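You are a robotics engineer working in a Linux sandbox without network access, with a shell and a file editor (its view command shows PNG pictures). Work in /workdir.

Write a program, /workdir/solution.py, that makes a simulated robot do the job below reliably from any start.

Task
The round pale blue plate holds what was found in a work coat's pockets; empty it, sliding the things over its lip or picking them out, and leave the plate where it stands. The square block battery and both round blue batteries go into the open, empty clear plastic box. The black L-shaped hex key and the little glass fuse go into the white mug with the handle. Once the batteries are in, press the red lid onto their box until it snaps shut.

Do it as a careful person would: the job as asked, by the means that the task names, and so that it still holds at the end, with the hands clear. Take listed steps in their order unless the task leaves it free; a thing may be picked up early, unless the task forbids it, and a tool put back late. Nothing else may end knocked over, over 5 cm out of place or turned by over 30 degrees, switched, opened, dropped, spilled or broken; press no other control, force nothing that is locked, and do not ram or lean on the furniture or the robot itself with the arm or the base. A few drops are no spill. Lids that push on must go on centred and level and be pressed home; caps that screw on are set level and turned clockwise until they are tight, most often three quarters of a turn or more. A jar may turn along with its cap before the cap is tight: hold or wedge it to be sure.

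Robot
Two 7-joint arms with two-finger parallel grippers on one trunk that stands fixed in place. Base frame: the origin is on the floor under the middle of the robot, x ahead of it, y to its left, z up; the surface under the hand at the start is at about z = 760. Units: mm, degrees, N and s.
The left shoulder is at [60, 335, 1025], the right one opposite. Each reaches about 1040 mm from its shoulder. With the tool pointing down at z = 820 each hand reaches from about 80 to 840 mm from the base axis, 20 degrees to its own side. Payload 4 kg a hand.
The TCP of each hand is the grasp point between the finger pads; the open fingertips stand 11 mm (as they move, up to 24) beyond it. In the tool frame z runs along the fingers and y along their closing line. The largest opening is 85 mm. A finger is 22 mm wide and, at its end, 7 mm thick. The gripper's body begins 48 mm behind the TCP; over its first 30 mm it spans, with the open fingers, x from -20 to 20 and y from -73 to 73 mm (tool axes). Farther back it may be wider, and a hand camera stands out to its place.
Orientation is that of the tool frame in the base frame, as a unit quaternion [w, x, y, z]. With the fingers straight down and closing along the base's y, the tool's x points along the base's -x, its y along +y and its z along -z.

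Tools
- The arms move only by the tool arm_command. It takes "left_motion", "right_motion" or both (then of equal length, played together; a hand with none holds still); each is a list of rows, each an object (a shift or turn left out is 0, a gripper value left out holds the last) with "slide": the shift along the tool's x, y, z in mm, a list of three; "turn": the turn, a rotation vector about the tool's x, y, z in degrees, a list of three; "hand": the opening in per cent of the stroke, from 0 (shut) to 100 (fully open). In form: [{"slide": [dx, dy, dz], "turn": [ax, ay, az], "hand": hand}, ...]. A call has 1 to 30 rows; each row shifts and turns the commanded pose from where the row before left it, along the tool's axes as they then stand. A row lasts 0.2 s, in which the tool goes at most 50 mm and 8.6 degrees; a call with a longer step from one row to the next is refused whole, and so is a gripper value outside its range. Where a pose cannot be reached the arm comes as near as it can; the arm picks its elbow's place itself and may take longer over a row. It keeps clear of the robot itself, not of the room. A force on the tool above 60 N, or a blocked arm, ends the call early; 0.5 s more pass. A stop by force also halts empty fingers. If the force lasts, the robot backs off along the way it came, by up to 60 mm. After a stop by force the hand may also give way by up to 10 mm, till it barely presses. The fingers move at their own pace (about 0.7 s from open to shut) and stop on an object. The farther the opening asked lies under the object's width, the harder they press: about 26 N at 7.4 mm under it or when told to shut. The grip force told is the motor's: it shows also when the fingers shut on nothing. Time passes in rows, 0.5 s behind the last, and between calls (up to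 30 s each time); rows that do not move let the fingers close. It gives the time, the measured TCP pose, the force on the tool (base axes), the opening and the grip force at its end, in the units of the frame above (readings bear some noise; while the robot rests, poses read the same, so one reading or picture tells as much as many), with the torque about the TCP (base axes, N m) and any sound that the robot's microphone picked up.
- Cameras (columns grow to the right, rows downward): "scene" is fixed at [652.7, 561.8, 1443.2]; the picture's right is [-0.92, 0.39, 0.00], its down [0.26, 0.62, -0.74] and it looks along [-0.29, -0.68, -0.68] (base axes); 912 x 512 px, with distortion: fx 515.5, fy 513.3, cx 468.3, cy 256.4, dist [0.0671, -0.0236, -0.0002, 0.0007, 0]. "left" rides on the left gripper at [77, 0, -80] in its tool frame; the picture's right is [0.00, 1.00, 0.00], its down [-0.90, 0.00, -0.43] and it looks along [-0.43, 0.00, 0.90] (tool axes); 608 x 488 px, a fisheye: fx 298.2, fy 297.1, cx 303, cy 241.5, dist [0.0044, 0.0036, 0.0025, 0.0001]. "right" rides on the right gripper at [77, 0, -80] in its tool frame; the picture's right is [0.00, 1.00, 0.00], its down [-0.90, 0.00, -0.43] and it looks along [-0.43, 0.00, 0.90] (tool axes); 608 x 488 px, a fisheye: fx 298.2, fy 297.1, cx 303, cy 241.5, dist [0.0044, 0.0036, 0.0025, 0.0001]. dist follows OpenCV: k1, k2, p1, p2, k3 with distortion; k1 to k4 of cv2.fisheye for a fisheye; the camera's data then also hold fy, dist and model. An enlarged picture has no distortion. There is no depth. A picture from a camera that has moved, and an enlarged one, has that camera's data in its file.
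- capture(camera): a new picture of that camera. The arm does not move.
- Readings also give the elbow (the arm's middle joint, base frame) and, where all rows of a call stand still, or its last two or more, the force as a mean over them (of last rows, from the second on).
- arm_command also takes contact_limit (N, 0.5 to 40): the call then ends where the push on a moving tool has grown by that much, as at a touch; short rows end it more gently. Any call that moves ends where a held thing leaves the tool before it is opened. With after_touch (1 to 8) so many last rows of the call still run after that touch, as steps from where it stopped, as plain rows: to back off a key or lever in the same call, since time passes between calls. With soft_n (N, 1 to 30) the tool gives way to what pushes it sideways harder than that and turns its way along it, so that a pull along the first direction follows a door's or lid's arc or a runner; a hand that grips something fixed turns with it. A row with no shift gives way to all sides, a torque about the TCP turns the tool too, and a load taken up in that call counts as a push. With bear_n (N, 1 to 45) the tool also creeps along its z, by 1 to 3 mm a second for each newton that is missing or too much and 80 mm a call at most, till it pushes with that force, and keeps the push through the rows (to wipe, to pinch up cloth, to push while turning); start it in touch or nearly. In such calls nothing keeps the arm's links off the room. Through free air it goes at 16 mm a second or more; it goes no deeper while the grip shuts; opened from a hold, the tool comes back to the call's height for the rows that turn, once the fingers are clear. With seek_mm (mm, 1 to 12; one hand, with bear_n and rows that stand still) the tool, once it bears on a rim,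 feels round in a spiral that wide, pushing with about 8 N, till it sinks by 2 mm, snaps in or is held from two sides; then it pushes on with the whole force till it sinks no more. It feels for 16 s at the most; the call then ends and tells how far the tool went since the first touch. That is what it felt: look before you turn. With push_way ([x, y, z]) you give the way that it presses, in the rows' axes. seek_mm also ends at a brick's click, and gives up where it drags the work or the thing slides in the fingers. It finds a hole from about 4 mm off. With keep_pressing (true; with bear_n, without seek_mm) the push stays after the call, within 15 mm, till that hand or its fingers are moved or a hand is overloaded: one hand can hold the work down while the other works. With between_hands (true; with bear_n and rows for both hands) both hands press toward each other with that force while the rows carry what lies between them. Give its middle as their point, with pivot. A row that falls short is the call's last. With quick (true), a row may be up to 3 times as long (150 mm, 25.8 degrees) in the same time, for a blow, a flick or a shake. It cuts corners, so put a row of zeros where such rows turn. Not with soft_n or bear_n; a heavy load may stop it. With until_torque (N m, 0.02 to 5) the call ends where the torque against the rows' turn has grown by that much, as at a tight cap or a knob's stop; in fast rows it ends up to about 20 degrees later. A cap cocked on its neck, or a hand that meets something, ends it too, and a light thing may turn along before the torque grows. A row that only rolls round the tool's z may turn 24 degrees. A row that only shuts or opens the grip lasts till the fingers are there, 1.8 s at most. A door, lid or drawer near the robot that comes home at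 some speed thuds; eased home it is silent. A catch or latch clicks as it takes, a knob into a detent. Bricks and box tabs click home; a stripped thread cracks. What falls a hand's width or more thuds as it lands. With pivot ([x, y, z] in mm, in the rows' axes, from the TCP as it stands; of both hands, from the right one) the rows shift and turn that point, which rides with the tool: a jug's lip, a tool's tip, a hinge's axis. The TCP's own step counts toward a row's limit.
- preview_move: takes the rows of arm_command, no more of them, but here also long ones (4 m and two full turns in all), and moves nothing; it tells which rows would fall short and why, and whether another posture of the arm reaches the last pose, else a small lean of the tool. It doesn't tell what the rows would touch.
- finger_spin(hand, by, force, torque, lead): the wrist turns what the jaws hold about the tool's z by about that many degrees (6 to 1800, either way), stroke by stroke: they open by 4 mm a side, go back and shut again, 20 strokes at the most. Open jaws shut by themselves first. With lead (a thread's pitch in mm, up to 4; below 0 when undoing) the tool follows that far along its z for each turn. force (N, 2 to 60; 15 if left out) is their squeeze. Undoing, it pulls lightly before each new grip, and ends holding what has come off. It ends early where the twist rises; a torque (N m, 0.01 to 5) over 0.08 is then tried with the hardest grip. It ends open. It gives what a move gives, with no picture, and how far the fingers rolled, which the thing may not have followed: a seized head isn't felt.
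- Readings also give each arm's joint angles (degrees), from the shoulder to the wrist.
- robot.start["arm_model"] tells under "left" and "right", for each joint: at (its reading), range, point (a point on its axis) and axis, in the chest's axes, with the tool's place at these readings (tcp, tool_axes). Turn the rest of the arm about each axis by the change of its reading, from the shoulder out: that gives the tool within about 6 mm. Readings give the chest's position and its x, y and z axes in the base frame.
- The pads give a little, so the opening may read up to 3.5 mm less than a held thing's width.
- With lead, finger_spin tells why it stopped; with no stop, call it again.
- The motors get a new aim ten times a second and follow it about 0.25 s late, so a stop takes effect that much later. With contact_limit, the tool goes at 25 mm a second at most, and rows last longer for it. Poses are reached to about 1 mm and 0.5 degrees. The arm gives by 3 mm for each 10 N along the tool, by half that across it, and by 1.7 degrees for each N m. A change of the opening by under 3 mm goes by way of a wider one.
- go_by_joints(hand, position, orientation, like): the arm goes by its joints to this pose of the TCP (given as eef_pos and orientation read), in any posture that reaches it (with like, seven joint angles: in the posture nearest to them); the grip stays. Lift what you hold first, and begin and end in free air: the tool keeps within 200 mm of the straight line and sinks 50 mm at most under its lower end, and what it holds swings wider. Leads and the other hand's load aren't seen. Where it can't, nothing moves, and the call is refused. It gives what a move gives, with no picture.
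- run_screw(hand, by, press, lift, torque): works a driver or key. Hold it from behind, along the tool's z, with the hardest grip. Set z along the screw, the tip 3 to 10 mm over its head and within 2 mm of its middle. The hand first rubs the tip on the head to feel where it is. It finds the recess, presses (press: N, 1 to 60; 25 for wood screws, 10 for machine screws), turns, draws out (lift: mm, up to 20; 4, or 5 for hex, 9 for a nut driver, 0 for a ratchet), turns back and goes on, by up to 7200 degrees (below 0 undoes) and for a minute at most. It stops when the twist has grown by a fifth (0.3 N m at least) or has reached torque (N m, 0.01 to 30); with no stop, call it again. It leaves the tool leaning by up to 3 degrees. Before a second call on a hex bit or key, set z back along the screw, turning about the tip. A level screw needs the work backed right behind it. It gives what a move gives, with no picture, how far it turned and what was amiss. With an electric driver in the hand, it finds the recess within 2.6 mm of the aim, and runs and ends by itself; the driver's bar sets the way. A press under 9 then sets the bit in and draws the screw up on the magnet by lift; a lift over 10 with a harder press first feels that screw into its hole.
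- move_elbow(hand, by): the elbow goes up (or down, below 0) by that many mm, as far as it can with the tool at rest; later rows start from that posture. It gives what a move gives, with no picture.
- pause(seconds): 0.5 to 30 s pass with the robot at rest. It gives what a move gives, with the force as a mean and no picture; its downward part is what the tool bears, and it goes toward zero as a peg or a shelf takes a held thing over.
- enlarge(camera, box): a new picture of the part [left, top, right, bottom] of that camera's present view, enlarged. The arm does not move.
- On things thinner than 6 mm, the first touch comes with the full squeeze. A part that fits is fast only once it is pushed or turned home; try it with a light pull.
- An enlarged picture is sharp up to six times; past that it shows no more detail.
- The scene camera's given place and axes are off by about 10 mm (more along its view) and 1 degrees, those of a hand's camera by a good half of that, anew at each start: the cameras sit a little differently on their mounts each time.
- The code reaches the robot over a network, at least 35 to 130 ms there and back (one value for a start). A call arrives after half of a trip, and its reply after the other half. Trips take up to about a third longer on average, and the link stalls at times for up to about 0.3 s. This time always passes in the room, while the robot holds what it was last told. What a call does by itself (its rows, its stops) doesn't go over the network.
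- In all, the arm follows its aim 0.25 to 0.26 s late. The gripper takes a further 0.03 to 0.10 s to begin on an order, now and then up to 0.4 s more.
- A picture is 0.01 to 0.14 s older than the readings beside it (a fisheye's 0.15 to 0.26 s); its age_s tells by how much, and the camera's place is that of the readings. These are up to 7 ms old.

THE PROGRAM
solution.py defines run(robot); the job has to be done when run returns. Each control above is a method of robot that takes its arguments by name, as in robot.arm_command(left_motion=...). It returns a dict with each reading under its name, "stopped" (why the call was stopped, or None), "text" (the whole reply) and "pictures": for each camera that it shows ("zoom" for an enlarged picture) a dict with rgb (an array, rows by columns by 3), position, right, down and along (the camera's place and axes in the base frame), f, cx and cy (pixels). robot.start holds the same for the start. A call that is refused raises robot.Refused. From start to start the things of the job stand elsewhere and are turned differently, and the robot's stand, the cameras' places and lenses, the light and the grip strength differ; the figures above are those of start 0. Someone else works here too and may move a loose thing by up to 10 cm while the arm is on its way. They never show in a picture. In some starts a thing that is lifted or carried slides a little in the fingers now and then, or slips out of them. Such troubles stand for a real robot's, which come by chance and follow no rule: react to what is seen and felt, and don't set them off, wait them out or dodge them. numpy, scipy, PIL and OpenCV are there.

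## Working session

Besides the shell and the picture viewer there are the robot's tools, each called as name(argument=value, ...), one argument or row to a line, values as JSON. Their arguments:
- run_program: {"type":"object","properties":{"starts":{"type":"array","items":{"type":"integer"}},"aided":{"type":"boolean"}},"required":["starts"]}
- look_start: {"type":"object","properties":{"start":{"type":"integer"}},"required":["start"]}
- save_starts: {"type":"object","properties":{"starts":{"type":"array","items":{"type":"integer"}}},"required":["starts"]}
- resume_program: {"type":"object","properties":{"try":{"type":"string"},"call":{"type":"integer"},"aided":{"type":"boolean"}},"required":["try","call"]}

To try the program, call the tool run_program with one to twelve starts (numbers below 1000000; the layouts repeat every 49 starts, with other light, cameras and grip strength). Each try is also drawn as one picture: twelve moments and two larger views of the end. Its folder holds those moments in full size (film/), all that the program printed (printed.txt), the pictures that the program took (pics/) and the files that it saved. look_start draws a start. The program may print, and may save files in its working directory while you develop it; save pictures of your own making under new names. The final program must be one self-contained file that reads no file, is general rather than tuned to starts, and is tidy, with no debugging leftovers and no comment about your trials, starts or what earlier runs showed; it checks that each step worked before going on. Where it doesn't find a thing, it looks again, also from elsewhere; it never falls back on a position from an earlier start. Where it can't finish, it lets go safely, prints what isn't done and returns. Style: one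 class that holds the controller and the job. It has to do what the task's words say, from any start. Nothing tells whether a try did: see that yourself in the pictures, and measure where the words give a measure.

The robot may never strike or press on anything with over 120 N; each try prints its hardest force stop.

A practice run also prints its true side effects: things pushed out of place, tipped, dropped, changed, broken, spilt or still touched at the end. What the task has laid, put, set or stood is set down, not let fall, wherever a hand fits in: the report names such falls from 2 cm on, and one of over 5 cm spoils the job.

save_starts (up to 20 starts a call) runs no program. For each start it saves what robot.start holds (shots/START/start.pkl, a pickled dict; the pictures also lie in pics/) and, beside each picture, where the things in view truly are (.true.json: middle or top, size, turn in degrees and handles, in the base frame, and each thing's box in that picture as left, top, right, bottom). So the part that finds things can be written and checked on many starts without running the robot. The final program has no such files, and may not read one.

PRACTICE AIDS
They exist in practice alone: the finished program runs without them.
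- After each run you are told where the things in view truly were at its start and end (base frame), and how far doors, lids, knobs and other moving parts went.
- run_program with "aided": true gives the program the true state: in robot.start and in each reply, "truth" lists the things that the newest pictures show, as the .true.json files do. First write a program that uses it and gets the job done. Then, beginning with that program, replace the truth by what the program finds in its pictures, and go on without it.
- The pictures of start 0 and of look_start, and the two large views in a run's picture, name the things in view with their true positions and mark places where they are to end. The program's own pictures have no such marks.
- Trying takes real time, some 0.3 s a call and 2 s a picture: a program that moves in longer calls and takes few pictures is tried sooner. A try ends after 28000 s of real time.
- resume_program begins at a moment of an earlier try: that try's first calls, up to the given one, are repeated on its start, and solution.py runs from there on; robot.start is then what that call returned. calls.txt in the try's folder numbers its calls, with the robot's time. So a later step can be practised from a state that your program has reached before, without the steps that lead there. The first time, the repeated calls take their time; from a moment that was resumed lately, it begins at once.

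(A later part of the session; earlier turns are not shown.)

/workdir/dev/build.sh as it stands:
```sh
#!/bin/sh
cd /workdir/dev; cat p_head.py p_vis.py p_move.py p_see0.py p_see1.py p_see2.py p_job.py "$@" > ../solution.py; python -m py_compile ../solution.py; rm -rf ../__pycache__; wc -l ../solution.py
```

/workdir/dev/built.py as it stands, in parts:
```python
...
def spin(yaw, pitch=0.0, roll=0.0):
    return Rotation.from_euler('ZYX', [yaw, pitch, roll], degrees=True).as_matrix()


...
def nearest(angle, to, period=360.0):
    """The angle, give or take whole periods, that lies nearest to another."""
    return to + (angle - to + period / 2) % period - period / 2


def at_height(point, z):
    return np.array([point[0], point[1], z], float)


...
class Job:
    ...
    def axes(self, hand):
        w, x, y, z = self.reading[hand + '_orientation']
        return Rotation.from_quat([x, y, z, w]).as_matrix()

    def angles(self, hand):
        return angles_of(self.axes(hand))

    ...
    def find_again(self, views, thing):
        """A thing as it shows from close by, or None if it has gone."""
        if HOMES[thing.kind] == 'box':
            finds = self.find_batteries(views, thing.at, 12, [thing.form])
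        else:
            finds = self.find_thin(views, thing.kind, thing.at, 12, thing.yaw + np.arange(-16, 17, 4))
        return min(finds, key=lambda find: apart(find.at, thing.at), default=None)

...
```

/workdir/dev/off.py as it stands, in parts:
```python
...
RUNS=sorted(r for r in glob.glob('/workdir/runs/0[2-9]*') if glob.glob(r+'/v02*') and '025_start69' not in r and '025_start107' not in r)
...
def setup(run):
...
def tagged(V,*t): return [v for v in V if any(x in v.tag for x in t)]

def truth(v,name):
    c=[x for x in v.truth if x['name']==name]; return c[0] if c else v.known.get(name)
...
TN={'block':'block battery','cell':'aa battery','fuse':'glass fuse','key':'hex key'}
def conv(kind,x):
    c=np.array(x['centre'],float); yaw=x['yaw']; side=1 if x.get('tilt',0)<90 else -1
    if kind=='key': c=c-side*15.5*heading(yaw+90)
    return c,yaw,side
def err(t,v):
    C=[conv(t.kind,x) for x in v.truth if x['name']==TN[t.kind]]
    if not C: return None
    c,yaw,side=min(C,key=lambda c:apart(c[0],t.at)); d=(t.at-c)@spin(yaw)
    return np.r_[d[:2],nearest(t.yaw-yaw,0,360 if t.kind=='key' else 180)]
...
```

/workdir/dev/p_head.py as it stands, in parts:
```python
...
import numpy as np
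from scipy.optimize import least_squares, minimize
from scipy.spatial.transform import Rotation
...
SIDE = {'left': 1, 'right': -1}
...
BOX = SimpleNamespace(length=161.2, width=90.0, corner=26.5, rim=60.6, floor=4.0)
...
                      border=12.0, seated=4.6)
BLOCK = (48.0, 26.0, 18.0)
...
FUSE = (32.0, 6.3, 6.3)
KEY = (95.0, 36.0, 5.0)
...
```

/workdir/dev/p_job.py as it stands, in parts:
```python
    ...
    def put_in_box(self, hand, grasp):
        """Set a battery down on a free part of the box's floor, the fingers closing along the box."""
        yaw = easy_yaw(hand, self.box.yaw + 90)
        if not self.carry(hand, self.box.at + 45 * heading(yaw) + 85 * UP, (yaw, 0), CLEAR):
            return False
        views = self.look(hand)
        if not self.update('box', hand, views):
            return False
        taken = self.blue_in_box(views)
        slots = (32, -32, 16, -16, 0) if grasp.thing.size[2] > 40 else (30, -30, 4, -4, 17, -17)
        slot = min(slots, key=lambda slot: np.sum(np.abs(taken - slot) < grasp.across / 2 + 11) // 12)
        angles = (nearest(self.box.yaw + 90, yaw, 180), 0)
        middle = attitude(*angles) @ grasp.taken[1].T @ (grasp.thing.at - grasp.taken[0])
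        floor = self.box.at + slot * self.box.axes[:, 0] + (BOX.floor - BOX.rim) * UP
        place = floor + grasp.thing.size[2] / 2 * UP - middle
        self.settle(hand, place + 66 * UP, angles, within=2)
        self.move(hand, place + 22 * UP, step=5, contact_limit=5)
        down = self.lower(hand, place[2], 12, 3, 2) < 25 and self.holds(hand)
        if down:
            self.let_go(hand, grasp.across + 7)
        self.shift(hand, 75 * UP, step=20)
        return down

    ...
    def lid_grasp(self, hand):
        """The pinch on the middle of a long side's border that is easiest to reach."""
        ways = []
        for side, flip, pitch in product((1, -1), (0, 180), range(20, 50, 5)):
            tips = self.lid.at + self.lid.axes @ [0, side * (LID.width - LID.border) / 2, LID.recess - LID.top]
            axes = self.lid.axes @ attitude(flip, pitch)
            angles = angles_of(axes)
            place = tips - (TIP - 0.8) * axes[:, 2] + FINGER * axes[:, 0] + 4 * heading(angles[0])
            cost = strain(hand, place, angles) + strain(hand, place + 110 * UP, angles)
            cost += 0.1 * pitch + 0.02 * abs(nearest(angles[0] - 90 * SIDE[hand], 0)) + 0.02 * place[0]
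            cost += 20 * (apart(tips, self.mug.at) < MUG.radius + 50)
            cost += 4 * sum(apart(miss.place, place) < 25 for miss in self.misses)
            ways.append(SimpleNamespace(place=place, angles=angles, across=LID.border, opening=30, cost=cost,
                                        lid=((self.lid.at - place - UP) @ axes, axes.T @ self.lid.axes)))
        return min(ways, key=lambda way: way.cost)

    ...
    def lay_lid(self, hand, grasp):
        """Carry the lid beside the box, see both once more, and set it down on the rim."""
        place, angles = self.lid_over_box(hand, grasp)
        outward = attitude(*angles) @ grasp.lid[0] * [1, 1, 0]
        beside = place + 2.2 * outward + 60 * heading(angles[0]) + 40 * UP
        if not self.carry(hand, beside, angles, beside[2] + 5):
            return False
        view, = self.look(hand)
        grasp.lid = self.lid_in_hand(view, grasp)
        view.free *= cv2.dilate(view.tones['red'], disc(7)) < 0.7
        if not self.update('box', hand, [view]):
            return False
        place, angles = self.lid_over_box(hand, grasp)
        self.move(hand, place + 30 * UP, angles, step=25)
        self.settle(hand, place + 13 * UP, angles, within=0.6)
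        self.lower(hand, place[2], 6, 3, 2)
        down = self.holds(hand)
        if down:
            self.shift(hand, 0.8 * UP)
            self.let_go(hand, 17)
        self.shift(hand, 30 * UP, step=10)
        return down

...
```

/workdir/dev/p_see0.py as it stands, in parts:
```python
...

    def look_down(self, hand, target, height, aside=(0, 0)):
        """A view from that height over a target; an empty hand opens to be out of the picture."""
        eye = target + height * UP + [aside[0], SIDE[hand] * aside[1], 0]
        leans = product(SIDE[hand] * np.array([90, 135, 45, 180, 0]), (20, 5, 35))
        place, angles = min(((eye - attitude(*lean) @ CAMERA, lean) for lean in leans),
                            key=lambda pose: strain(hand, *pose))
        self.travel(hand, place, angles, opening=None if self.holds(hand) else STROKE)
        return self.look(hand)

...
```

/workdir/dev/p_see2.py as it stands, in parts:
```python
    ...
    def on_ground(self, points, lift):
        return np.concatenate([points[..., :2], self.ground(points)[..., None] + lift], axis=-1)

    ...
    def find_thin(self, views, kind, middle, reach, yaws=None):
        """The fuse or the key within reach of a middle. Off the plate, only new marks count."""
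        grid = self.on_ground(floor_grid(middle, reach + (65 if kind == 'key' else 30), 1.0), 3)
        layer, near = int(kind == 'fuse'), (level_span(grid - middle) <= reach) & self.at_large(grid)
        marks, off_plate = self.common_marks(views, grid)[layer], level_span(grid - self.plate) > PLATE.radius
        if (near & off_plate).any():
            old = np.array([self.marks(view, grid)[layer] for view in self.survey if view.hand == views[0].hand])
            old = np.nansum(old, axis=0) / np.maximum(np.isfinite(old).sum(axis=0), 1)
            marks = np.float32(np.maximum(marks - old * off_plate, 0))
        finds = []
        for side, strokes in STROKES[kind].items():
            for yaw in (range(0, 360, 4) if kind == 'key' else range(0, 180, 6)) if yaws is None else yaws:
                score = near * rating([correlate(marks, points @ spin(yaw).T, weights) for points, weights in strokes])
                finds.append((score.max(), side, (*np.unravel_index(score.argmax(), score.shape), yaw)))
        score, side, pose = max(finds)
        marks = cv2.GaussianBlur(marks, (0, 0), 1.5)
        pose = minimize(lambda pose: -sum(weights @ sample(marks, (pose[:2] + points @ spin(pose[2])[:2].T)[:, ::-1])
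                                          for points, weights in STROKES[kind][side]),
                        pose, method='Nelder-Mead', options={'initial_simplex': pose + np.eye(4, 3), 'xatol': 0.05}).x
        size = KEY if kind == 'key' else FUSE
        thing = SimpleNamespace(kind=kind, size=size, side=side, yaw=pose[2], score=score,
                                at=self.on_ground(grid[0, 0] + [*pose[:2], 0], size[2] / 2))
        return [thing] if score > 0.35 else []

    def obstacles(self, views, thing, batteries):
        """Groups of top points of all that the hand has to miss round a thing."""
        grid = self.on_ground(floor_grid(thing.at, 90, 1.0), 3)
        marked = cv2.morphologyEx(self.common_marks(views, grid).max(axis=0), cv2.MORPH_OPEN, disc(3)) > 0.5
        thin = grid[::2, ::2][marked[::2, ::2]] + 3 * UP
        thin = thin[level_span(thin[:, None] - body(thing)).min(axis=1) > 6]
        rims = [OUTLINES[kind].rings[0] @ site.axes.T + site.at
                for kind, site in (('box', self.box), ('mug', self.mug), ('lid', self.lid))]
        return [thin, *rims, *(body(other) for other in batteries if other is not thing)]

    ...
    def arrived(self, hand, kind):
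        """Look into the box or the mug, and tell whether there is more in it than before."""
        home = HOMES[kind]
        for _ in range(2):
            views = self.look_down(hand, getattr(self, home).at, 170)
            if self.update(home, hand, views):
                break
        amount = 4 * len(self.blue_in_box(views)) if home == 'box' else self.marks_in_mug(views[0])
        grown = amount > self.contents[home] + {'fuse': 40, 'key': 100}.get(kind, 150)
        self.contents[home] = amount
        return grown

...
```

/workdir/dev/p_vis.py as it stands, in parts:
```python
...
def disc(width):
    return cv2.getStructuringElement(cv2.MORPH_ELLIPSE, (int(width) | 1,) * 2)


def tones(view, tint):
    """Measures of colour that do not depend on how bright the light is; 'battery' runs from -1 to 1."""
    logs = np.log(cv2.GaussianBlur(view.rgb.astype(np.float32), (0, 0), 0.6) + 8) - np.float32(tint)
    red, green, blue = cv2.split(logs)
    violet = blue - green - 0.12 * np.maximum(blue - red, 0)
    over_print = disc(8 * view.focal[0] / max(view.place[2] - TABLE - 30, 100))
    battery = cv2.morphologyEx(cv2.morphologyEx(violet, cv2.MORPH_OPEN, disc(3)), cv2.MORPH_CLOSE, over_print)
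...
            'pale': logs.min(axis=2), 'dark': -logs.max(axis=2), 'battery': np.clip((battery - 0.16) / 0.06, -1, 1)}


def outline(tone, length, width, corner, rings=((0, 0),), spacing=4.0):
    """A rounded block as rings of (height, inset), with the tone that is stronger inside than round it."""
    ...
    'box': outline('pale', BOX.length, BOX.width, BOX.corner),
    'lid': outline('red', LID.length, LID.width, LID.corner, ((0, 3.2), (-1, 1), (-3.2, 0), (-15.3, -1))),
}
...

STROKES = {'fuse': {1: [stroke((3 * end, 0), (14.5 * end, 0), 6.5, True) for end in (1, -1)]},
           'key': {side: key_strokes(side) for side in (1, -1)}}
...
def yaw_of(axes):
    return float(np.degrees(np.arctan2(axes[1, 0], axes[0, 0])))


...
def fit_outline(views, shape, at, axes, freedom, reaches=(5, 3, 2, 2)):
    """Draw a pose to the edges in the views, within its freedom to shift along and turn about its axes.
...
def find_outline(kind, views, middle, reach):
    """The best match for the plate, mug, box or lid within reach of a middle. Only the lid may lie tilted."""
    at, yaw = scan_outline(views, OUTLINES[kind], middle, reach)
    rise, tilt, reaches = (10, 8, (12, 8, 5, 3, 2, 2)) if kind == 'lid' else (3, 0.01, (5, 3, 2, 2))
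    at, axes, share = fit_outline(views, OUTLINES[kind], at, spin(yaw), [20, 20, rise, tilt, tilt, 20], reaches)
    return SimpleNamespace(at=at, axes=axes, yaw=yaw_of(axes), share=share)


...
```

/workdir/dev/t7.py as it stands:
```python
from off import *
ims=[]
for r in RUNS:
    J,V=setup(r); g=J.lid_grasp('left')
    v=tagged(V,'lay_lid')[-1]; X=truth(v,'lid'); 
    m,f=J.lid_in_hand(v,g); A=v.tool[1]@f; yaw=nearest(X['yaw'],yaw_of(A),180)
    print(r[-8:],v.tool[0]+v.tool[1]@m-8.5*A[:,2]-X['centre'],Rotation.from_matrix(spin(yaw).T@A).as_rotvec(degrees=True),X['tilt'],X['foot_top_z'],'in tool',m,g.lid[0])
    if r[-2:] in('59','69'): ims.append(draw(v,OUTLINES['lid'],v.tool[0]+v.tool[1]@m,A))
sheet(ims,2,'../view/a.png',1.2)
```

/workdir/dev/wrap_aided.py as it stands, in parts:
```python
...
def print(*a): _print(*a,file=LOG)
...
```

View /workdir/view/a.png

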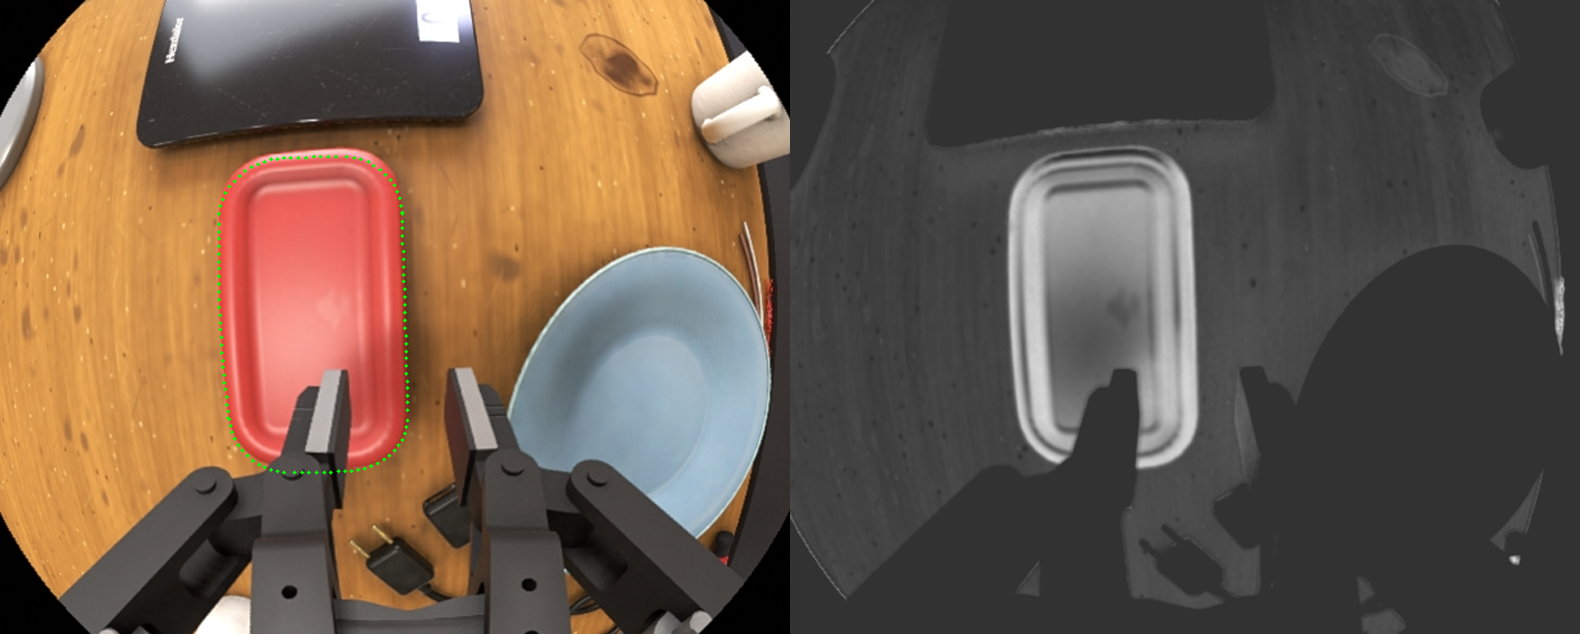

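```bash
cd /workdir/dev; python - <<'EOF'
s=open('p_vis.py').read()
s=s.replace('''    return {'blue': blue - red, 'red': np.maximum(red - np.maximum(green, blue), 0.25), 'grey': -np.abs(blue - red + 0.1),
''','''    lid = cv2.morphologyEx(np.maximum(red - np.maximum(green, blue), 0.25), cv2.MORPH_CLOSE, disc(9))
    return {'blue': blue - red, 'red': lid, 'grey': -np.abs(blue - red + 0.1),
''')
open('p_vis.py','w').write(s)
EOF
cat > t2.py <<'EOF'
from off import *
from collections import defaultdict
S=defaultdict(list)
rng=np.random.default_rng(0)
for r in RUNS:
    J,V=setup(r)
    for tag in ('pick_lid','press_lid'):
        for v in tagged(V,tag):
            T=truth(v,'lid'); c=np.array(T['centre'])
            f=find_outline('lid',[v],at_height(c+[*rng.uniform(-70,70,2),0],787 if tag=='pick_lid' else 836.6),130)
            e=np.r_[f.at-8.5*f.axes[:,2]-c,nearest(f.yaw-T['yaw'],0,180),np.degrees(np.arccos(min(1,f.axes[2,2])))-T['tilt'],f.share]
            if abs(e[:5]).max()>3: print(r[-8:],v.tag,e,T['tilt'])
            else: S[tag].append(e)
    for kind,v in zip(('fuse','key'),tagged(V,'pick_r')):
        c,yaw,side=conv(kind,truth(v,TN[kind])); t=J.find_again([v],SimpleNamespace(kind=kind,at=at_height(c,767),yaw=yaw)); S[kind,'nm'].append(err(t,v))
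        for tone in('dark','grey'):
            sh=outline(tone,t.size[0],t.size[2]+.5,1,spacing=2.5)
            at,ax,q=fit_outline([v],sh,t.at,spin(t.yaw),[.5,20,.01,.01,.01,20],(3,2)); S[kind,tone].append(np.r_[err(SimpleNamespace(kind=kind,at=at,yaw=yaw_of(ax)),v),q])
np.set_printoptions(precision=2)
for k in S: A=np.array(S[k]); print(k,len(A),'mean',A.mean(0),'min',A.min(0),'max',A.max(0))
EOF
python t2.py
```

```text
_start12 35_pick_lid_l [-0.6  1.7 -2.5  0.   8.9  0.9] 0
_start16 35_pick_lid_l [-0.7  5.  -2.1 -0.1  7.3  0.9] 0
4_start8 36_pick_lid_l [ -8.9  -1.1  -3.5 -16.3  -2.5   0.4] 3
4_start8 37_pick_lid_l [-1.8  3.6 -1.7  0.5  6.4  0.9] 3
start120 35_pick_lid_l [-0.1  5.  -2.7  0.   7.5  0.9] 0
start107 35_pick_lid_l [-0.3  4.1 -2.6 -0.5  7.1  0.9] 0
/028_start10 left [0.11, -1.53, -0.97, 0.07, 0.65, 0.08] 1.9
/028_start10 right [-6.67, 1.6, -2.7, -0.05, 0.36, -0.01] 1.2
pick_lid 11 mean [-0.27 -1.14  0.82  0.03  0.56  0.99] min [-0.74 -1.84 -0.21 -0.27  0.13  0.94] max [ 0.18 -0.35  1.97  0.2   1.58  1.  ]
press_lid 16 mean [ 0.   -0.03 -0.61  0.1   0.27  0.98] min [-0.56 -0.92 -1.73 -0.65 -0.9   0.95] max [1.22 0.92 0.4  0.65 1.17 1.  ]
('fuse', 'nm') 15 mean [ 0.14 -0.25  0.37] min [-1.5  -1.02 -0.12] max [1.51 0.98 1.44]
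('fuse', 'dark') 15 mean [ 0.11 -0.16  0.32  0.85] min [-1.55 -1.14 -0.44  0.69] max [1.46 0.44 0.99 0.97]
('fuse', 'grey') 15 mean [ 0.15 -0.25  3.38  0.83] min [-1.46 -1.26  1.98  0.75] max [1.53 0.66 4.73 1.  ]
('key', 'nm') 15 mean [-2.32  1.17 -0.01] min [-3.6  -0.01 -0.62] max [-0.98  2.59  0.67]
('key', 'dark') 15 mean [-2.34  0.12 -0.02  0.91] min [-3.63 -0.88 -0.55  0.89] max [-0.99  1.35  0.42  0.93]
('key', 'grey') 15 mean [-2.33  1.01 -0.17  0.48] min [-3.61  0.14 -0.73  0.44] max [-0.98  2.27  1.92  0.56]
```

```bash
cd /workdir/dev; python - <<'EOF'
s=open('p_vis.py').read()
s=s.replace('''    lid = cv2.morphologyEx(np.maximum(red - np.maximum(green, blue), 0.25), cv2.MORPH_CLOSE, disc(9))
''','''    lid = np.clip(red - green + np.minimum(blue - green, 0), 0, 0.6)
''')
s=s.replace('''STROKES = {''','''SHAFTS = {'fuse': outline('dark', FUSE[0], 6.8, 1, spacing=2.5), 'key': outline('dark', KEY[0], 5.5, 1, spacing=2.5)}
STROKES = {''')
open('p_vis.py','w').write(s)
s=open('p_job.py').read()
s=s.replace("disc(7)) < 0.7","disc(7)) < 0.3")
s=s.replace('''        slots = (32, -32, 16, -16, 0) if grasp.thing.size[2] > 40 else (30, -30, 4, -4, 17, -17)
''','''        slots = ((0, 32, -32, 16, -16, 40, -40) if grasp.thing.size[2] > 40
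                 else np.array([1, -1, 0.3, -0.3]) * (28 - grasp.across / 2))
''').replace("< grasp.across / 2 + 11) // 12)","< grasp.across / 2 + 8) // 12)")
open('p_job.py','w').write(s)
s=open('p_see2.py').read()
a=s.index("        score, side, pose = max(finds)"); b=s.index("    def obstacles")
s=s[:a]+'''        score, side, cell, yaw = max(finds)
        at, axes, _ = fit_outline(views, SHAFTS[kind], grid[cell], spin(yaw), [0.5, 20, 0.01, 0.01, 0.01, 20], (3, 2))
        size = KEY if kind == 'key' else FUSE
        thing = SimpleNamespace(kind=kind, size=size, side=side, at=self.on_ground(at, size[2] / 2),
                                yaw=nearest(yaw_of(axes), yaw), score=score)
        return [thing] if score > 0.35 else []

'''+s[b:]
s=s.replace("finds.append((score.max(), side, (*np.unravel_index(score.argmax(), score.shape), yaw)))","finds.append((score.max(), side, np.unravel_index(score.argmax(), score.shape), yaw))")
s=s.replace("views = self.look_down(hand, getattr(self, home).at, 170)","views = self.look_down(hand, getattr(self, home).at, 170, yaw=self.angles(hand)[0])")
open('p_see2.py','w').write(s)
s=open('p_see0.py').read()
s=s.replace("def look_down(self, hand, target, height, aside=(0, 0)):","def look_down(self, hand, target, height, aside=(0, 0), yaw=None):")
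s=s.replace("leans = product(SIDE[hand] * np.array([90, 135, 45, 180, 0]), (20, 5, 35))","yaws = [SIDE[hand] * turn for turn in (90, 135, 45, 180, 0)]\n        leans = product(yaws if yaw is None else [yaw] + yaws, (20, 5, 35))")
open('p_see0.py','w').write(s)
s=open('p_head.py').read()
s=s.replace("import least_squares, minimize","import least_squares")
open('p_head.py','w').write(s)
EOF
python t4.py; python t2.py
```

```text
[169.5  97.   31.    4.   15.    0. ]
pick 15 [ 0.56 -0.66  2.2  -0.19 -0.08 -0.02  1.  ] [0.41 0.23 0.56 0.24 0.11 0.15 0.  ]
survey 7 [ 1.79 -1.82  0.2   1.14  0.5   0.68  0.97] [0.68 0.62 0.7  0.4  0.23 0.19 0.02]
press 8 [-0.35  0.16  1.76 -0.48 -0.56 -0.    1.  ] [0.51 0.21 0.57 0.75 0.18 0.22 0.  ]
[171.53  98.07  31.95   4.01  16.05  -0.19]
pick 15 [ 0.33 -0.2   0.26 -0.33 -0.16 -0.05  1.  ] [0.4  0.25 0.55 0.29 0.11 0.16 0.  ]
survey 7 [ 0.84 -0.39 -0.68 -0.38 -0.05  0.21  0.99] [0.69 0.47 0.28 0.12 0.2  0.17 0.  ]
press 8 [-0.87  0.11 -0.03 -0.32 -0.53  0.01  1.  ] [0.51 0.21 0.56 0.68 0.21 0.22 0.01]
4_start8 36_pick_lid_l [ -8.8  -1.   -4.  -15.4  -2.7   0.2] 3
pick_lid 16 mean [-0.27 -0.45  1.1   0.04  0.6   1.  ] min [-0.84 -1.35  0.25 -0.3   0.05  0.97] max [0.34 0.25 2.52 0.41 1.29 1.  ]
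press_lid 16 mean [0.03 0.4  0.89 0.08 0.36 0.99] min [-0.8  -0.65  0.04 -0.65 -1.16  0.94] max [1.19 1.5  1.87 0.61 1.7  1.  ]
('fuse', 'nm') 15 mean [-0.39 -0.16  0.31] min [-1.99 -1.15 -0.6 ] max [2.   0.48 0.93]
('fuse', 'dark') 15 mean [-0.39 -0.16  0.33  0.86] min [-1.99 -1.15 -0.59  0.69] max [2.   0.48 0.99 1.  ]
('fuse', 'grey') 15 mean [-0.38 -0.31  3.28  0.8 ] min [-1.98 -1.33  2.09  0.59] max [1.99 0.35 4.58 1.  ]
('key', 'nm') 15 mean [-2.8   0.11 -0.02] min [-3.99 -0.88 -0.54] max [-1.98  1.35  0.42]
('key', 'dark') 15 mean [-2.8   0.12 -0.02  0.9 ] min [-3.98 -0.87 -0.53  0.89] max [-1.96  1.35  0.41  0.91]
('key', 'grey') 15 mean [-2.8   0.05  1.47  0.59] min [-3.99 -0.99  0.52  0.45] max [-2.    1.47  2.12  0.66]
```

```bash
cd /workdir/dev; python - <<'EOF'
s=open('p_head.py').read()
s=s.replace('''LID = SimpleNamespace(length=170.5, width=97.0, corner=32.0, top=27.0, recess=23.0, skirt=10.0,
                      border=12.0, seated=4.6)''','''LID = SimpleNamespace(length=171.5, width=98.0, corner=32.0, top=27.0, recess=23.0, skirt=10.0,
                      border=12.0, pinch=42.5, seated=4.6)''')
open('p_head.py','w').write(s)
s=open('p_vis.py').read()
s=s.replace("((0, 3.2), (-1, 1), (-3.2, 0), (-15.3, -1))","((0, 4), (-1.2, 1.2), (-4, 0), (-16, 0))")
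open('p_vis.py','w').write(s)
s=open('p_job.py').read()
s=s.replace("side * (LID.width - LID.border) / 2","side * LID.pinch")
open('p_job.py','w').write(s)
EOF
python t7.py | cut -c1-110; ./build.sh wrap_log.py
```

```text
3_start3 [-0.3  0.8  1.1] [-0.1  0.5  0. ] 0 [874.0, 891.0] in tool [ -7.2 -42.7  21. ] [ -6.2 -42.5  21.7]
_start12 [ 0.4 -0.2  0.5] [ 0.4  0.5 -0.2] 0 [872.0, 889.0] in tool [ -5.5 -42.5  23.6] [ -6.  -42.5  23. ]
_start16 [-0.5  0.  -0.2] [-0.1 -0.1 -0. ] 0 [871.0, 888.0] in tool [ -5.9 -42.5  22.4] [ -6.2 -42.5  21.7]
4_start4 [-0.2 -0.   0.3] [ 0.   0.6 -0.1] 0 [871.0, 888.0] in tool [ -5.5 -42.5  21.7] [ -6.2 -42.5  21.7]
4_start8 [-0.3  1.  -0.3] [ 0.1  1.3 -0.1] 3 [864.0, 891.0] in tool [ -6.2 -42.8  21.3] [ -6.2 -42.5  21.7]
start120 [-0.1  1.5  0.6] [0.1 0.5 0.1] 0 [869.0, 886.0] in tool [ -8.2 -42.7  21.4] [ -6.2 -42.5  21.7]
start133 [-0.6 -0.  -0. ] [-0.2  0.7  0.1] 0 [870.0, 887.0] in tool [ -5.5 -42.5  22.4] [ -6.2 -42.5  21.7]
_start57 [0.3 1.3 0.8] [-0.1  0.7  0.1] 0 [871.0, 889.0] in tool [ -7.3 -42.4  21.7] [ -6.2 -42.5  21.7]
_start59 [0.7 0.1 0.9] [-0.1  0.   0.6] 0 [871.0, 890.0] in tool [ -6.1 -42.6  21.9] [ -6.2 -42.5  21.7]
_start76 [ 0.2 -0.   0.1] [ 0.1  0.6 -0.1] 0 [871.0, 887.0] in tool [ -6.2 -42.6  21.7] [ -6.2 -42.5  21.7]
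_start82 [0.  0.5 1.2] [0.  0.7 0. ] 0 [871.0, 888.0] in tool [ -6.1 -42.7  22. ] [ -6.2 -42.5  21.7]
start107 [-0.4  0.6  0.1] [ 0.   0.9 -0. ] 0 [867.0, 884.0] in tool [ -6.2 -42.6  21.4] [ -6.2 -42.5  21.7]
_start69 [-0.2 -0.4  5.1] [ 0.   5.8 -1.2] 3 [861.0, 883.0] in tool [ -5.7 -42.8  20.9] [ -6.2 -42.5  21.7]
8_start1 [ 0.4 -1.4  2.9] [ 0.   6.2 -0.3] 4 [860.0, 885.0] in tool [ -0.8 -42.3  23.5] [ -6.2 -42.5  21.7]
_start10 [2.3 0.1 4.4] [-0.5  9.5 -0.1] 7 [855.0, 885.0] in tool [  0.6 -42.1  23.8] [ -6.2 -42.5  21.7]
1194 ../solution.py
```

run_program(
  starts=[2,54,104,154,205,256],
  aided=true,
)

```text
start 2: the program ran to its end; ended at 381 s after 263 calls; force stops 0; side effects: none; picture: runs/029_start2/film.png
truly, at the start (base frame, mm): block battery middle [429.0, -53.0, 788.0], turned -90.0 degrees; food box middle [490.0, 290.0, 797.0], turned -90.0 degrees; aa battery middle [378.0, 6.0, 771.0], turned -94.0 degrees; aa battery middle [347.0, -32.0, 772.0], turned -88.0 degrees; glass fuse middle [439.0, 17.0, 767.0], turned -90.0 degrees; mug middle [441.0, -323.0, 807.0], turned 81.0 degrees; hex key middle [401.0, -20.0, 767.0], turned 0.0 degrees; black extension lead middle [451.0, 122.0, 765.0]; plate middle [397.0, -18.0, 774.0], turned -90.0 degrees; tweezer leaf middle [340.0, 311.0, 767.0], turned to 3.2 degrees (shut 3.0, open 0.0); lid middle [610.0, -100.0, 778.0], turned -90.0 degrees; bent tweezers middle [345.0, 319.0, 763.0], turned 41.0 degrees; flex bracket middle [386.0, 388.0, 770.0], turned -90.0 degrees; old toothbrush middle [298.0, 251.0, 771.0], turned -79.0 degrees; spudger middle [614.0, 362.0, 762.0], turned -81.0 degrees; screen flex cable middle [344.0, 378.0, 770.0], turned -90.0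 degrees
truly, at the end (base frame, mm): food box middle [490.0, 290.0, 796.0], turned -90.0 degrees; aa battery middle [493.0, 308.0, 777.0], turned 0.0 degrees; aa battery middle [492.0, 277.0, 777.0], turned 1.0 degrees; glass fuse middle [448.0, -353.0, 770.0], turned -65.0 degrees; mug middle [441.0, -323.0, 807.0], turned 81.0 degrees; hex key middle [435.0, -346.0, 808.0], turned 82.0 degrees; lid middle [490.0, 290.0, 826.0], turned -90.0 degrees; flex bracket middle [386.0, 388.0, 770.0], turned -90.0 degrees; battery bracket middle [389.0, 421.0, 770.0], turned -90.0 degrees; screen flex cable middle [344.0, 378.0, 770.0], turned -90.0 degrees; board flex cable middle [343.0, 399.0, 770.0], turned -90.0 degrees; sensor ribbon middle [361.0, 453.0, 775.0]; opened phone middle [357.0, 397.0, 767.0], turned -90.0 degrees; phone battery middle [345.0, 397.0, 768.0], turned -90.0 degrees; silicone repair mat middle [418.0, 428.0, 763.0], turned -90.0 degrees; used cotton swab middle [459.0, 437.0, 765.0], turned -69.0 degrees
truly, parts that move: tweezer leaf turns from 3 (shut) to 0 (open) degrees: 3.2 at the start, 3.2 to 3.2 on the way, 3.2 at the end; kitchen scale tare button slides from 0 (shut) to 2 (open) mm: -0 at the start, -0 to -0 on the way, -0 at the end; screwdriver swivel cap turns from 0 (shut) to 360 (open) degrees: 0 at the start, 0 to 0 on the way, 0 at the end; syringe plunger slides from 0 (shut) to 42 (open) mm: -0 at the start, -0 to -0 on the way, -0 at the end
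Done.

start 54: the program ran to its end; ended at 385 s after 258 calls; force stops 0; side effects: none; picture: runs/029_start54/film.png
truly, at the start (base frame, mm): block battery middle [379.0, -53.0, 788.0], turned -90.0 degrees; food box middle [440.0, 290.0, 797.0], turned -90.0 degrees; aa battery middle [328.0, 6.0, 771.0], turned -94.0 degrees; aa battery middle [297.0, -32.0, 772.0], turned -88.0 degrees; glass fuse middle [389.0, 17.0, 767.0], turned -90.0 degrees; mug middle [339.0, -288.0, 807.0], turned 142.0 degrees; hex key middle [351.0, -20.0, 767.0], turned 0.0 degrees; lid middle [560.0, -100.0, 778.0], turned -90.0 degrees; plate middle [347.0, -18.0, 774.0], turned -90.0 degrees; extension lead coupler middle [482.0, 29.0, 768.0], turned -57.0 degrees; extension lead plug middle [523.0, 61.0, 768.0], turned -51.0 degrees; kitchen scale middle [570.0, -290.0, 769.0], turned -90.0 degrees; kitchen scale tare button middle [484.0, -345.0, 779.0], slid to -0.0 (shut 0.0, open 2.0); brown wire middle [229.0, -81.0, 762.0]; white wire middle [222.0, -88.0, 762.0]; black extension lead middle [401.0, 122.0, 765.0]
truly, at the end (base frame, mm): food box middle [440.0, 290.0, 796.0], turned -90.0 degrees; aa battery middle [445.0, 267.0, 777.0], turned 0.0 degrees; glass fuse middle [363.0, -305.0, 770.0], turned -83.0 degrees; mug middle [339.0, -288.0, 807.0], turned 143.0 degrees; hex key middle [351.0, -303.0, 808.0], turned 80.0 degrees; lid middle [440.0, 290.0, 826.0], turned -90.0 degrees; kitchen scale tare button middle [484.0, -345.0, 779.0], slid to -0.0 (shut 0.0, open 2.0); flex bracket middle [336.0, 388.0, 770.0], turned -90.0 degrees; battery bracket middle [339.0, 421.0, 770.0], turned -90.0 degrees; used cotton swab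 middle [409.0, 437.0, 765.0], turned -69.0 degrees; silicone repair mat middle [368.0, 428.0, 763.0], turned -90.0 degrees; opened phone middle [307.0, 397.0, 767.0], turned -90.0 degrees; sensor ribbon middle [311.0, 453.0, 775.0]; screen flex cable middle [294.0, 378.0, 770.0], turned -90.0 degrees; board flex cable middle [293.0, 399.0, 770.0], turned -90.0 degrees; phone battery middle [295.0, 397.0, 768.0], turned -90.0 degrees
truly, parts that move: kitchen scale tare button slides from 0 (shut) to 2 (open) mm: -0 at the start, -0 to -0 on the way, -0 at the end; tweezer leaf turns from 3 (shut) to 0 (open) degrees: 3.2 at the start, 3.2 to 3.2 on the way, 3.2 at the end; screwdriver swivel cap turns from 0 (shut) to 360 (open) degrees: 0 at the start, 0 to 0 on the way, 0 at the end
Done.

start 104: the program ran to its end; ended at 432 s after 286 calls; force stops 0; side effects: none; picture: runs/029_start104/film.png
truly, at the start (base frame, mm): block battery middle [379.0, -53.0, 788.0], turned -90.0 degrees; food box middle [440.0, 290.0, 797.0], turned -90.0 degrees; aa battery middle [328.0, 6.0, 771.0], turned -94.0 degrees; aa battery middle [297.0, -32.0, 772.0], turned -88.0 degrees; glass fuse middle [389.0, 17.0, 767.0], turned -90.0 degrees; mug middle [361.0, -274.0, 807.0], turned 33.0 degrees; hex key middle [351.0, -20.0, 767.0], turned 0.0 degrees; lid middle [560.0, -100.0, 778.0], turned -90.0 degrees; plate middle [347.0, -18.0, 774.0], turned -90.0 degrees; extension lead coupler middle [482.0, 29.0, 768.0], turned -57.0 degrees; kitchen scale tare button middle [484.0, -345.0, 779.0], slid to -0.0 (shut 0.0, open 2.0); kitchen scale middle [570.0, -290.0, 769.0], turned -90.0 degrees; extension lead plug middle [523.0, 61.0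, 768.0], turned -51.0 degrees; brown wire middle [229.0, -81.0, 762.0]; white wire middle [222.0, -88.0, 762.0]; red wire tangle middle [208.0, -82.0, 762.0], turned -89.0 degrees
truly, at the end (base frame, mm): food box middle [440.0, 290.0, 796.0], turned -90.0 degrees; glass fuse middle [349.0, -291.0, 770.0], turned -99.0 degrees; mug middle [361.0, -274.0, 807.0], turned 34.0 degrees; hex key middle [346.0, -291.0, 809.0], turned 84.0 degrees; lid middle [440.0, 290.0, 826.0], turned -90.0 degrees; kitchen scale tare button middle [484.0, -345.0, 779.0], slid to -0.0 (shut 0.0, open 2.0); flex bracket middle [336.0, 388.0, 770.0], turned -90.0 degrees; battery bracket middle [339.0, 421.0, 770.0], turned -90.0 degrees; used cotton swab middle [409.0, 437.0, 765.0], turned -69.0 degrees; silicone repair mat middle [368.0, 428.0, 763.0], turned -90.0 degrees; opened phone middle [307.0, 397.0, 767.0], turned -90.0 degrees; sensor ribbon middle [311.0, 453.0, 775.0]; screen flex cable middle [294.0, 378.0, 770.0], turned -90.0 degrees; board flex cable middle [293.0, 399.0, 770.0], turned -90.0 degrees; phone battery middle [295.0, 397.0, 768.0], turned -90.0 degrees; used cotton swab middle [370.0, 498.0, 765.0], turned 147.0 degrees
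truly, parts that move: kitchen scale tare button slides from 0 (shut) to 2 (open) mm: -0 at the start, -0 to -0 on the way, -0 at the end; tweezer leaf turns from 3 (shut) to 0 (open) degrees: 3.2 at the start, 3.2 to 3.2 on the way, 3.2 at the end; screwdriver swivel cap turns from 0 (shut) to 360 (open) degrees: 0 at the start, 0 to 0 on the way, 0 at the end
Done.

start 154: the program ran to its end; ended at 396 s after 258 calls; force stops 0; side effects: none; picture: runs/029_start154/film.png
truly, at the start (base frame, mm): block battery middle [379.0, -53.0, 788.0], turned -90.0 degrees; food box middle [440.0, 290.0, 797.0], turned -90.0 degrees; aa battery middle [328.0, 6.0, 771.0], turned -94.0 degrees; aa battery middle [297.0, -32.0, 772.0], turned -88.0 degrees; glass fuse middle [389.0, 17.0, 767.0], turned -90.0 degrees; mug middle [355.0, -308.0, 807.0], turned -60.0 degrees; hex key middle [351.0, -20.0, 767.0], turned 0.0 degrees; black extension lead middle [401.0, 122.0, 765.0]; lid middle [560.0, -100.0, 778.0], turned -90.0 degrees; tweezer leaf middle [290.0, 311.0, 767.0], turned to 3.2 degrees (shut 3.0, open 0.0); old toothbrush middle [248.0, 251.0, 771.0], turned -79.0 degrees; bent tweezers middle [295.0, 319.0, 763.0], turned 41.0 degrees; cross bit middle [224.0, 242.0, 775.0], turned 10.0 degrees; extension lead plug middle [523.0, 61.0, 768.0], turned -51.0 degrees; plate middle [347.0, -18.0, 774.0], turned -90.0 degrees; precision screwdriver middle [227.0, 184.0, 772.0], turned 10.0 degrees
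truly, at the end (base frame, mm): food box middle [440.0, 289.0, 796.0], turned -90.0 degrees; aa battery middle [446.0, 308.0, 777.0], turned -1.0 degrees; glass fuse middle [357.0, -302.0, 770.0], turned -114.0 degrees; mug middle [355.0, -308.0, 807.0], turned -60.0 degrees; hex key middle [337.0, -296.0, 810.0], turned 66.0 degrees; lid middle [440.0, 289.0, 826.0], turned -90.0 degrees; kitchen scale tare button middle [484.0, -345.0, 779.0], slid to -0.0 (shut 0.0, open 2.0); flex bracket middle [336.0, 388.0, 770.0], turned -90.0 degrees; battery bracket middle [339.0, 421.0, 770.0], turned -90.0 degrees; used cotton swab middle [409.0, 437.0, 765.0], turned -69.0 degrees; silicone repair mat middle [368.0, 428.0, 763.0], turned -90.0 degrees; opened phone middle [307.0, 397.0, 767.0], turned -90.0 degrees; sensor ribbon middle [311.0, 453.0, 775.0]; screen flex cable middle [294.0, 378.0, 770.0], turned -90.0 degrees; board flex cable middle [293.0, 399.0, 770.0], turned -90.0 degrees; syringe middle [423.0, 477.0, 771.0], turned -4.0 degrees
truly, parts that move: tweezer leaf turns from 3 (shut) to 0 (open) degrees: 3.2 at the start, 3.2 to 3.2 on the way, 3.2 at the end; kitchen scale tare button slides from 0 (shut) to 2 (open) mm: -0 at the start, -0 to -0 on the way, -0 at the end; screwdriver swivel cap turns from 0 (shut) to 360 (open) degrees: 0 at the start, 0 to 0 on the way, 0 at the end; syringe plunger slides from 0 (shut) to 42 (open) mm: -0 at the start, -0 to -0 on the way, -0 at the end
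Done.

start 205: the program ran to its end; ended at 379 s after 248 calls; force stops 0; side effects: none; picture: runs/029_start205/film.png
truly, at the start (base frame, mm): block battery middle [379.0, -53.0, 788.0], turned -90.0 degrees; food box middle [440.0, 290.0, 797.0], turned -90.0 degrees; aa battery middle [328.0, 6.0, 771.0], turned -94.0 degrees; aa battery middle [297.0, -32.0, 772.0], turned -88.0 degrees; glass fuse middle [389.0, 17.0, 767.0], turned -90.0 degrees; mug middle [360.0, -251.0, 807.0], turned -173.0 degrees; hex key middle [351.0, -20.0, 767.0], turned 0.0 degrees; black extension lead middle [401.0, 122.0, 765.0]; tweezer leaf middle [290.0, 311.0, 767.0], turned to 3.2 degrees (shut 3.0, open 0.0); old toothbrush middle [248.0, 251.0, 771.0], turned -79.0 degrees; bent tweezers middle [295.0, 319.0, 763.0], turned 41.0 degrees; cross bit middle [224.0, 242.0, 775.0], turned 10.0 degrees; extension lead plug middle [523.0, 61.0, 768.0], turned -51.0 degrees; precision screwdriver middle [227.0, 184.0, 772.0], turned 10.0 degrees; plate middle [347.0, -18.0, 774.0], turned -90.0 degrees; thin black cable middle [273.0, 100.0, 763.0]
truly, at the end (base frame, mm): food box middle [440.0, 290.0, 796.0], turned -90.0 degrees; glass fuse middle [373.0, -254.0, 770.0], turned -107.0 degrees; mug middle [361.0, -251.0, 807.0], turned -173.0 degrees; hex key middle [376.0, -254.0, 808.0], turned 82.0 degrees; lid middle [440.0, 290.0, 827.0], turned -90.0 degrees; kitchen scale tare button middle [484.0, -345.0, 779.0], slid to -0.0 (shut 0.0, open 2.0); flex bracket middle [336.0, 388.0, 770.0], turned -90.0 degrees; used cotton swab middle [409.0, 437.0, 765.0], turned -69.0 degrees; silicone repair mat middle [368.0, 428.0, 763.0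], turned -90.0 degrees; opened phone middle [307.0, 397.0, 767.0], turned -90.0 degrees; sensor ribbon middle [311.0, 453.0, 775.0]; screen flex cable middle [293.0, 378.0, 770.0], turned -90.0 degrees; board flex cable middle [293.0, 399.0, 770.0], turned -90.0 degrees; syringe middle [423.0, 477.0, 771.0], turned -4.0 degrees; phone battery middle [295.0, 397.0, 768.0], turned -90.0 degrees; syringe plunger middle [424.0, 511.0, 774.0], slid to -0.0 (shut 0.0, open 42.0)
truly, parts that move: tweezer leaf turns from 3 (shut) to 0 (open) degrees: 3.2 at the start, 3.2 to 3.2 on the way, 3.2 at the end; kitchen scale tare button slides from 0 (shut) to 2 (open) mm: -0 at the start, -0 to -0 on the way, -0 at the end; screwdriver swivel cap turns from 0 (shut) to 360 (open) degrees: 0 at the start, 0 to 0 on the way, 0 at the end; syringe plunger slides from 0 (shut) to 42 (open) mm: -0 at the start, -0 to -0 on the way, -0 at the end
Done.

start 256: the program ran to its end; ended at 404 s after 258 calls; force stops 0; side effects: none; picture: runs/029_start256/film.png
truly, at the start (base frame, mm): block battery middle [379.0, -3.0, 788.0], turned -90.0 degrees; food box middle [440.0, 340.0, 797.0], turned -90.0 degrees; aa battery middle [328.0, 56.0, 771.0], turned -94.0 degrees; aa battery middle [297.0, 18.0, 772.0], turned -88.0 degrees; glass fuse middle [389.0, 67.0, 767.0], turned -90.0 degrees; mug middle [329.0, -307.0, 807.0], turned 86.0 degrees; hex key middle [351.0, 30.0, 767.0], turned 0.0 degrees; lid middle [560.0, -50.0, 778.0], turned -90.0 degrees; kitchen scale tare button middle [484.0, -295.0, 779.0], slid to -0.0 (shut 0.0, open 2.0); kitchen scale middle [570.0, -240.0, 769.0], turned -90.0 degrees; plate middle [347.0, 32.0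, 774.0], turned -90.0 degrees; flex bracket middle [336.0, 438.0, 770.0], turned -90.0 degrees; tweezer leaf middle [290.0, 361.0, 767.0], turned to 3.2 degrees (shut 3.0, open 0.0); bent tweezers middle [295.0, 369.0, 763.0], turned 41.0 degrees; screen flex cable middle [294.0, 428.0, 770.0], turned -90.0 degrees; used cotton swab middle [409.0, 487.0, 765.0], turned -69.0 degrees
truly, at the end (base frame, mm): food box middle [440.0, 340.0, 796.0], turned -90.0 degrees; glass fuse middle [324.0, -331.0, 770.0], turned -76.0 degrees; mug middle [329.0, -307.0, 807.0], turned 87.0 degrees; hex key middle [327.0, -332.0, 809.0], turned 85.0 degrees; lid middle [440.0, 340.0, 826.0], turned -90.0 degrees; flex bracket middle [336.0, 438.0, 770.0], turned -90.0 degrees; kitchen scale tare button middle [484.0, -295.0, 779.0], slid to -0.0 (shut 0.0, open 2.0); battery bracket middle [339.0, 471.0, 770.0], turned -90.0 degrees; screen flex cable middle [294.0, 428.0, 770.0], turned -90.0 degrees; opened phone middle [307.0, 447.0, 767.0], turned -90.0 degrees; tweezer leaf middle [290.0, 361.0, 767.0], turned to 3.2 degrees (shut 3.0, open 0.0); used cotton swab middle [409.0, 487.0, 765.0], turned -69.0 degrees; silicone repair mat middle [368.0, 478.0, 763.0], turned -90.0 degrees; bent tweezers middle [295.0, 369.0, 763.0], turned 41.0 degrees; board flex cable middle [293.0, 449.0, 770.0], turned -90.0 degrees; phone battery middle [295.0, 447.0, 768.0], turned -90.0 degrees
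truly, parts that move: kitchen scale tare button slides from 0 (shut) to 2 (open) mm: -0 at the start, -0 to -0 on the way, -0 at the end; tweezer leaf turns from 3 (shut) to 0 (open) degrees: 3.2 at the start, 3.2 to 3.2 on the way, 3.2 at the end; screwdriver swivel cap turns from 0 (shut) to 360 (open) degrees: 0 at the start, 0 to 0 on the way, 0 at the end
Done.
```

```bash
cd /workdir; ls; ls runs | tail -20; wc -l dev/*.py; grep '^!' runs/029_*/log.txt
```

```text
dev
dev_old1
dev_old2
pics
runs
shots
solution.py
start0
view
024_start4
024_start8
025_start107
025_start120
025_start133
025_start57
025_start59
025_start69
025_start76
025_start82
027_start107
027_start69
028_start1
028_start10
029_start104
029_start154
029_start2
029_start205
029_start256
029_start54
    56 dev/base.py
    67 dev/base2.py
  1128 dev/built.py
    66 dev/cal0.py
    41 dev/cal1.py
    11 dev/data.py
    20 dev/e1.py
    35 dev/e10.py
    23 dev/e11.py
    27 dev/e12.py
    14 dev/e13.py
    16 dev/e14.py
    26 dev/e15.py
    20 dev/e16.py
    37 dev/e2.py
    31 dev/e3.py
     9 dev/e4.py
    24 dev/e5.py
    32 dev/e6.py
    19 dev/e7.py
    21 dev/e8.py
    22 dev/e9.py
    36 dev/kin.py
    11 dev/mont.py
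    56 dev/off.py
   156 dev/p_head.py
   325 dev/p_job.py
   135 dev/p_move.py
    74 dev/p_see0.py
    40 dev/p_see1.py
   200 dev/p_see2.py
   198 dev/p_vis.py
    11 dev/t1.py
    13 dev/t10.py
    20 dev/t2.py
    12 dev/t3.py
    21 dev/t4.py
    30 dev/t5.py
    13 dev/t6.py
     9 dev/t7.py
     7 dev/t8.py
    11 dev/t9.py
     8 dev/tile.py
    82 dev/wrap_aided.py
    66 dev/wrap_log.py
  3279 total
runs/029_start104/log.txt:! lost lid [ 516.3 -100.4  915.4] 0.0 ['carry', 'lay_lid']
runs/029_start104/log.txt:! lay_lid False
runs/029_start104/log.txt:! update 42_close_box_l lid False [ 530.8 -105.3  787.7] 86.5 tilt 0.6 share 1.00 moved 15.3 err [ 1.3 -0.1] 0.5 tilt 0 z [770.0, 787.0]
```

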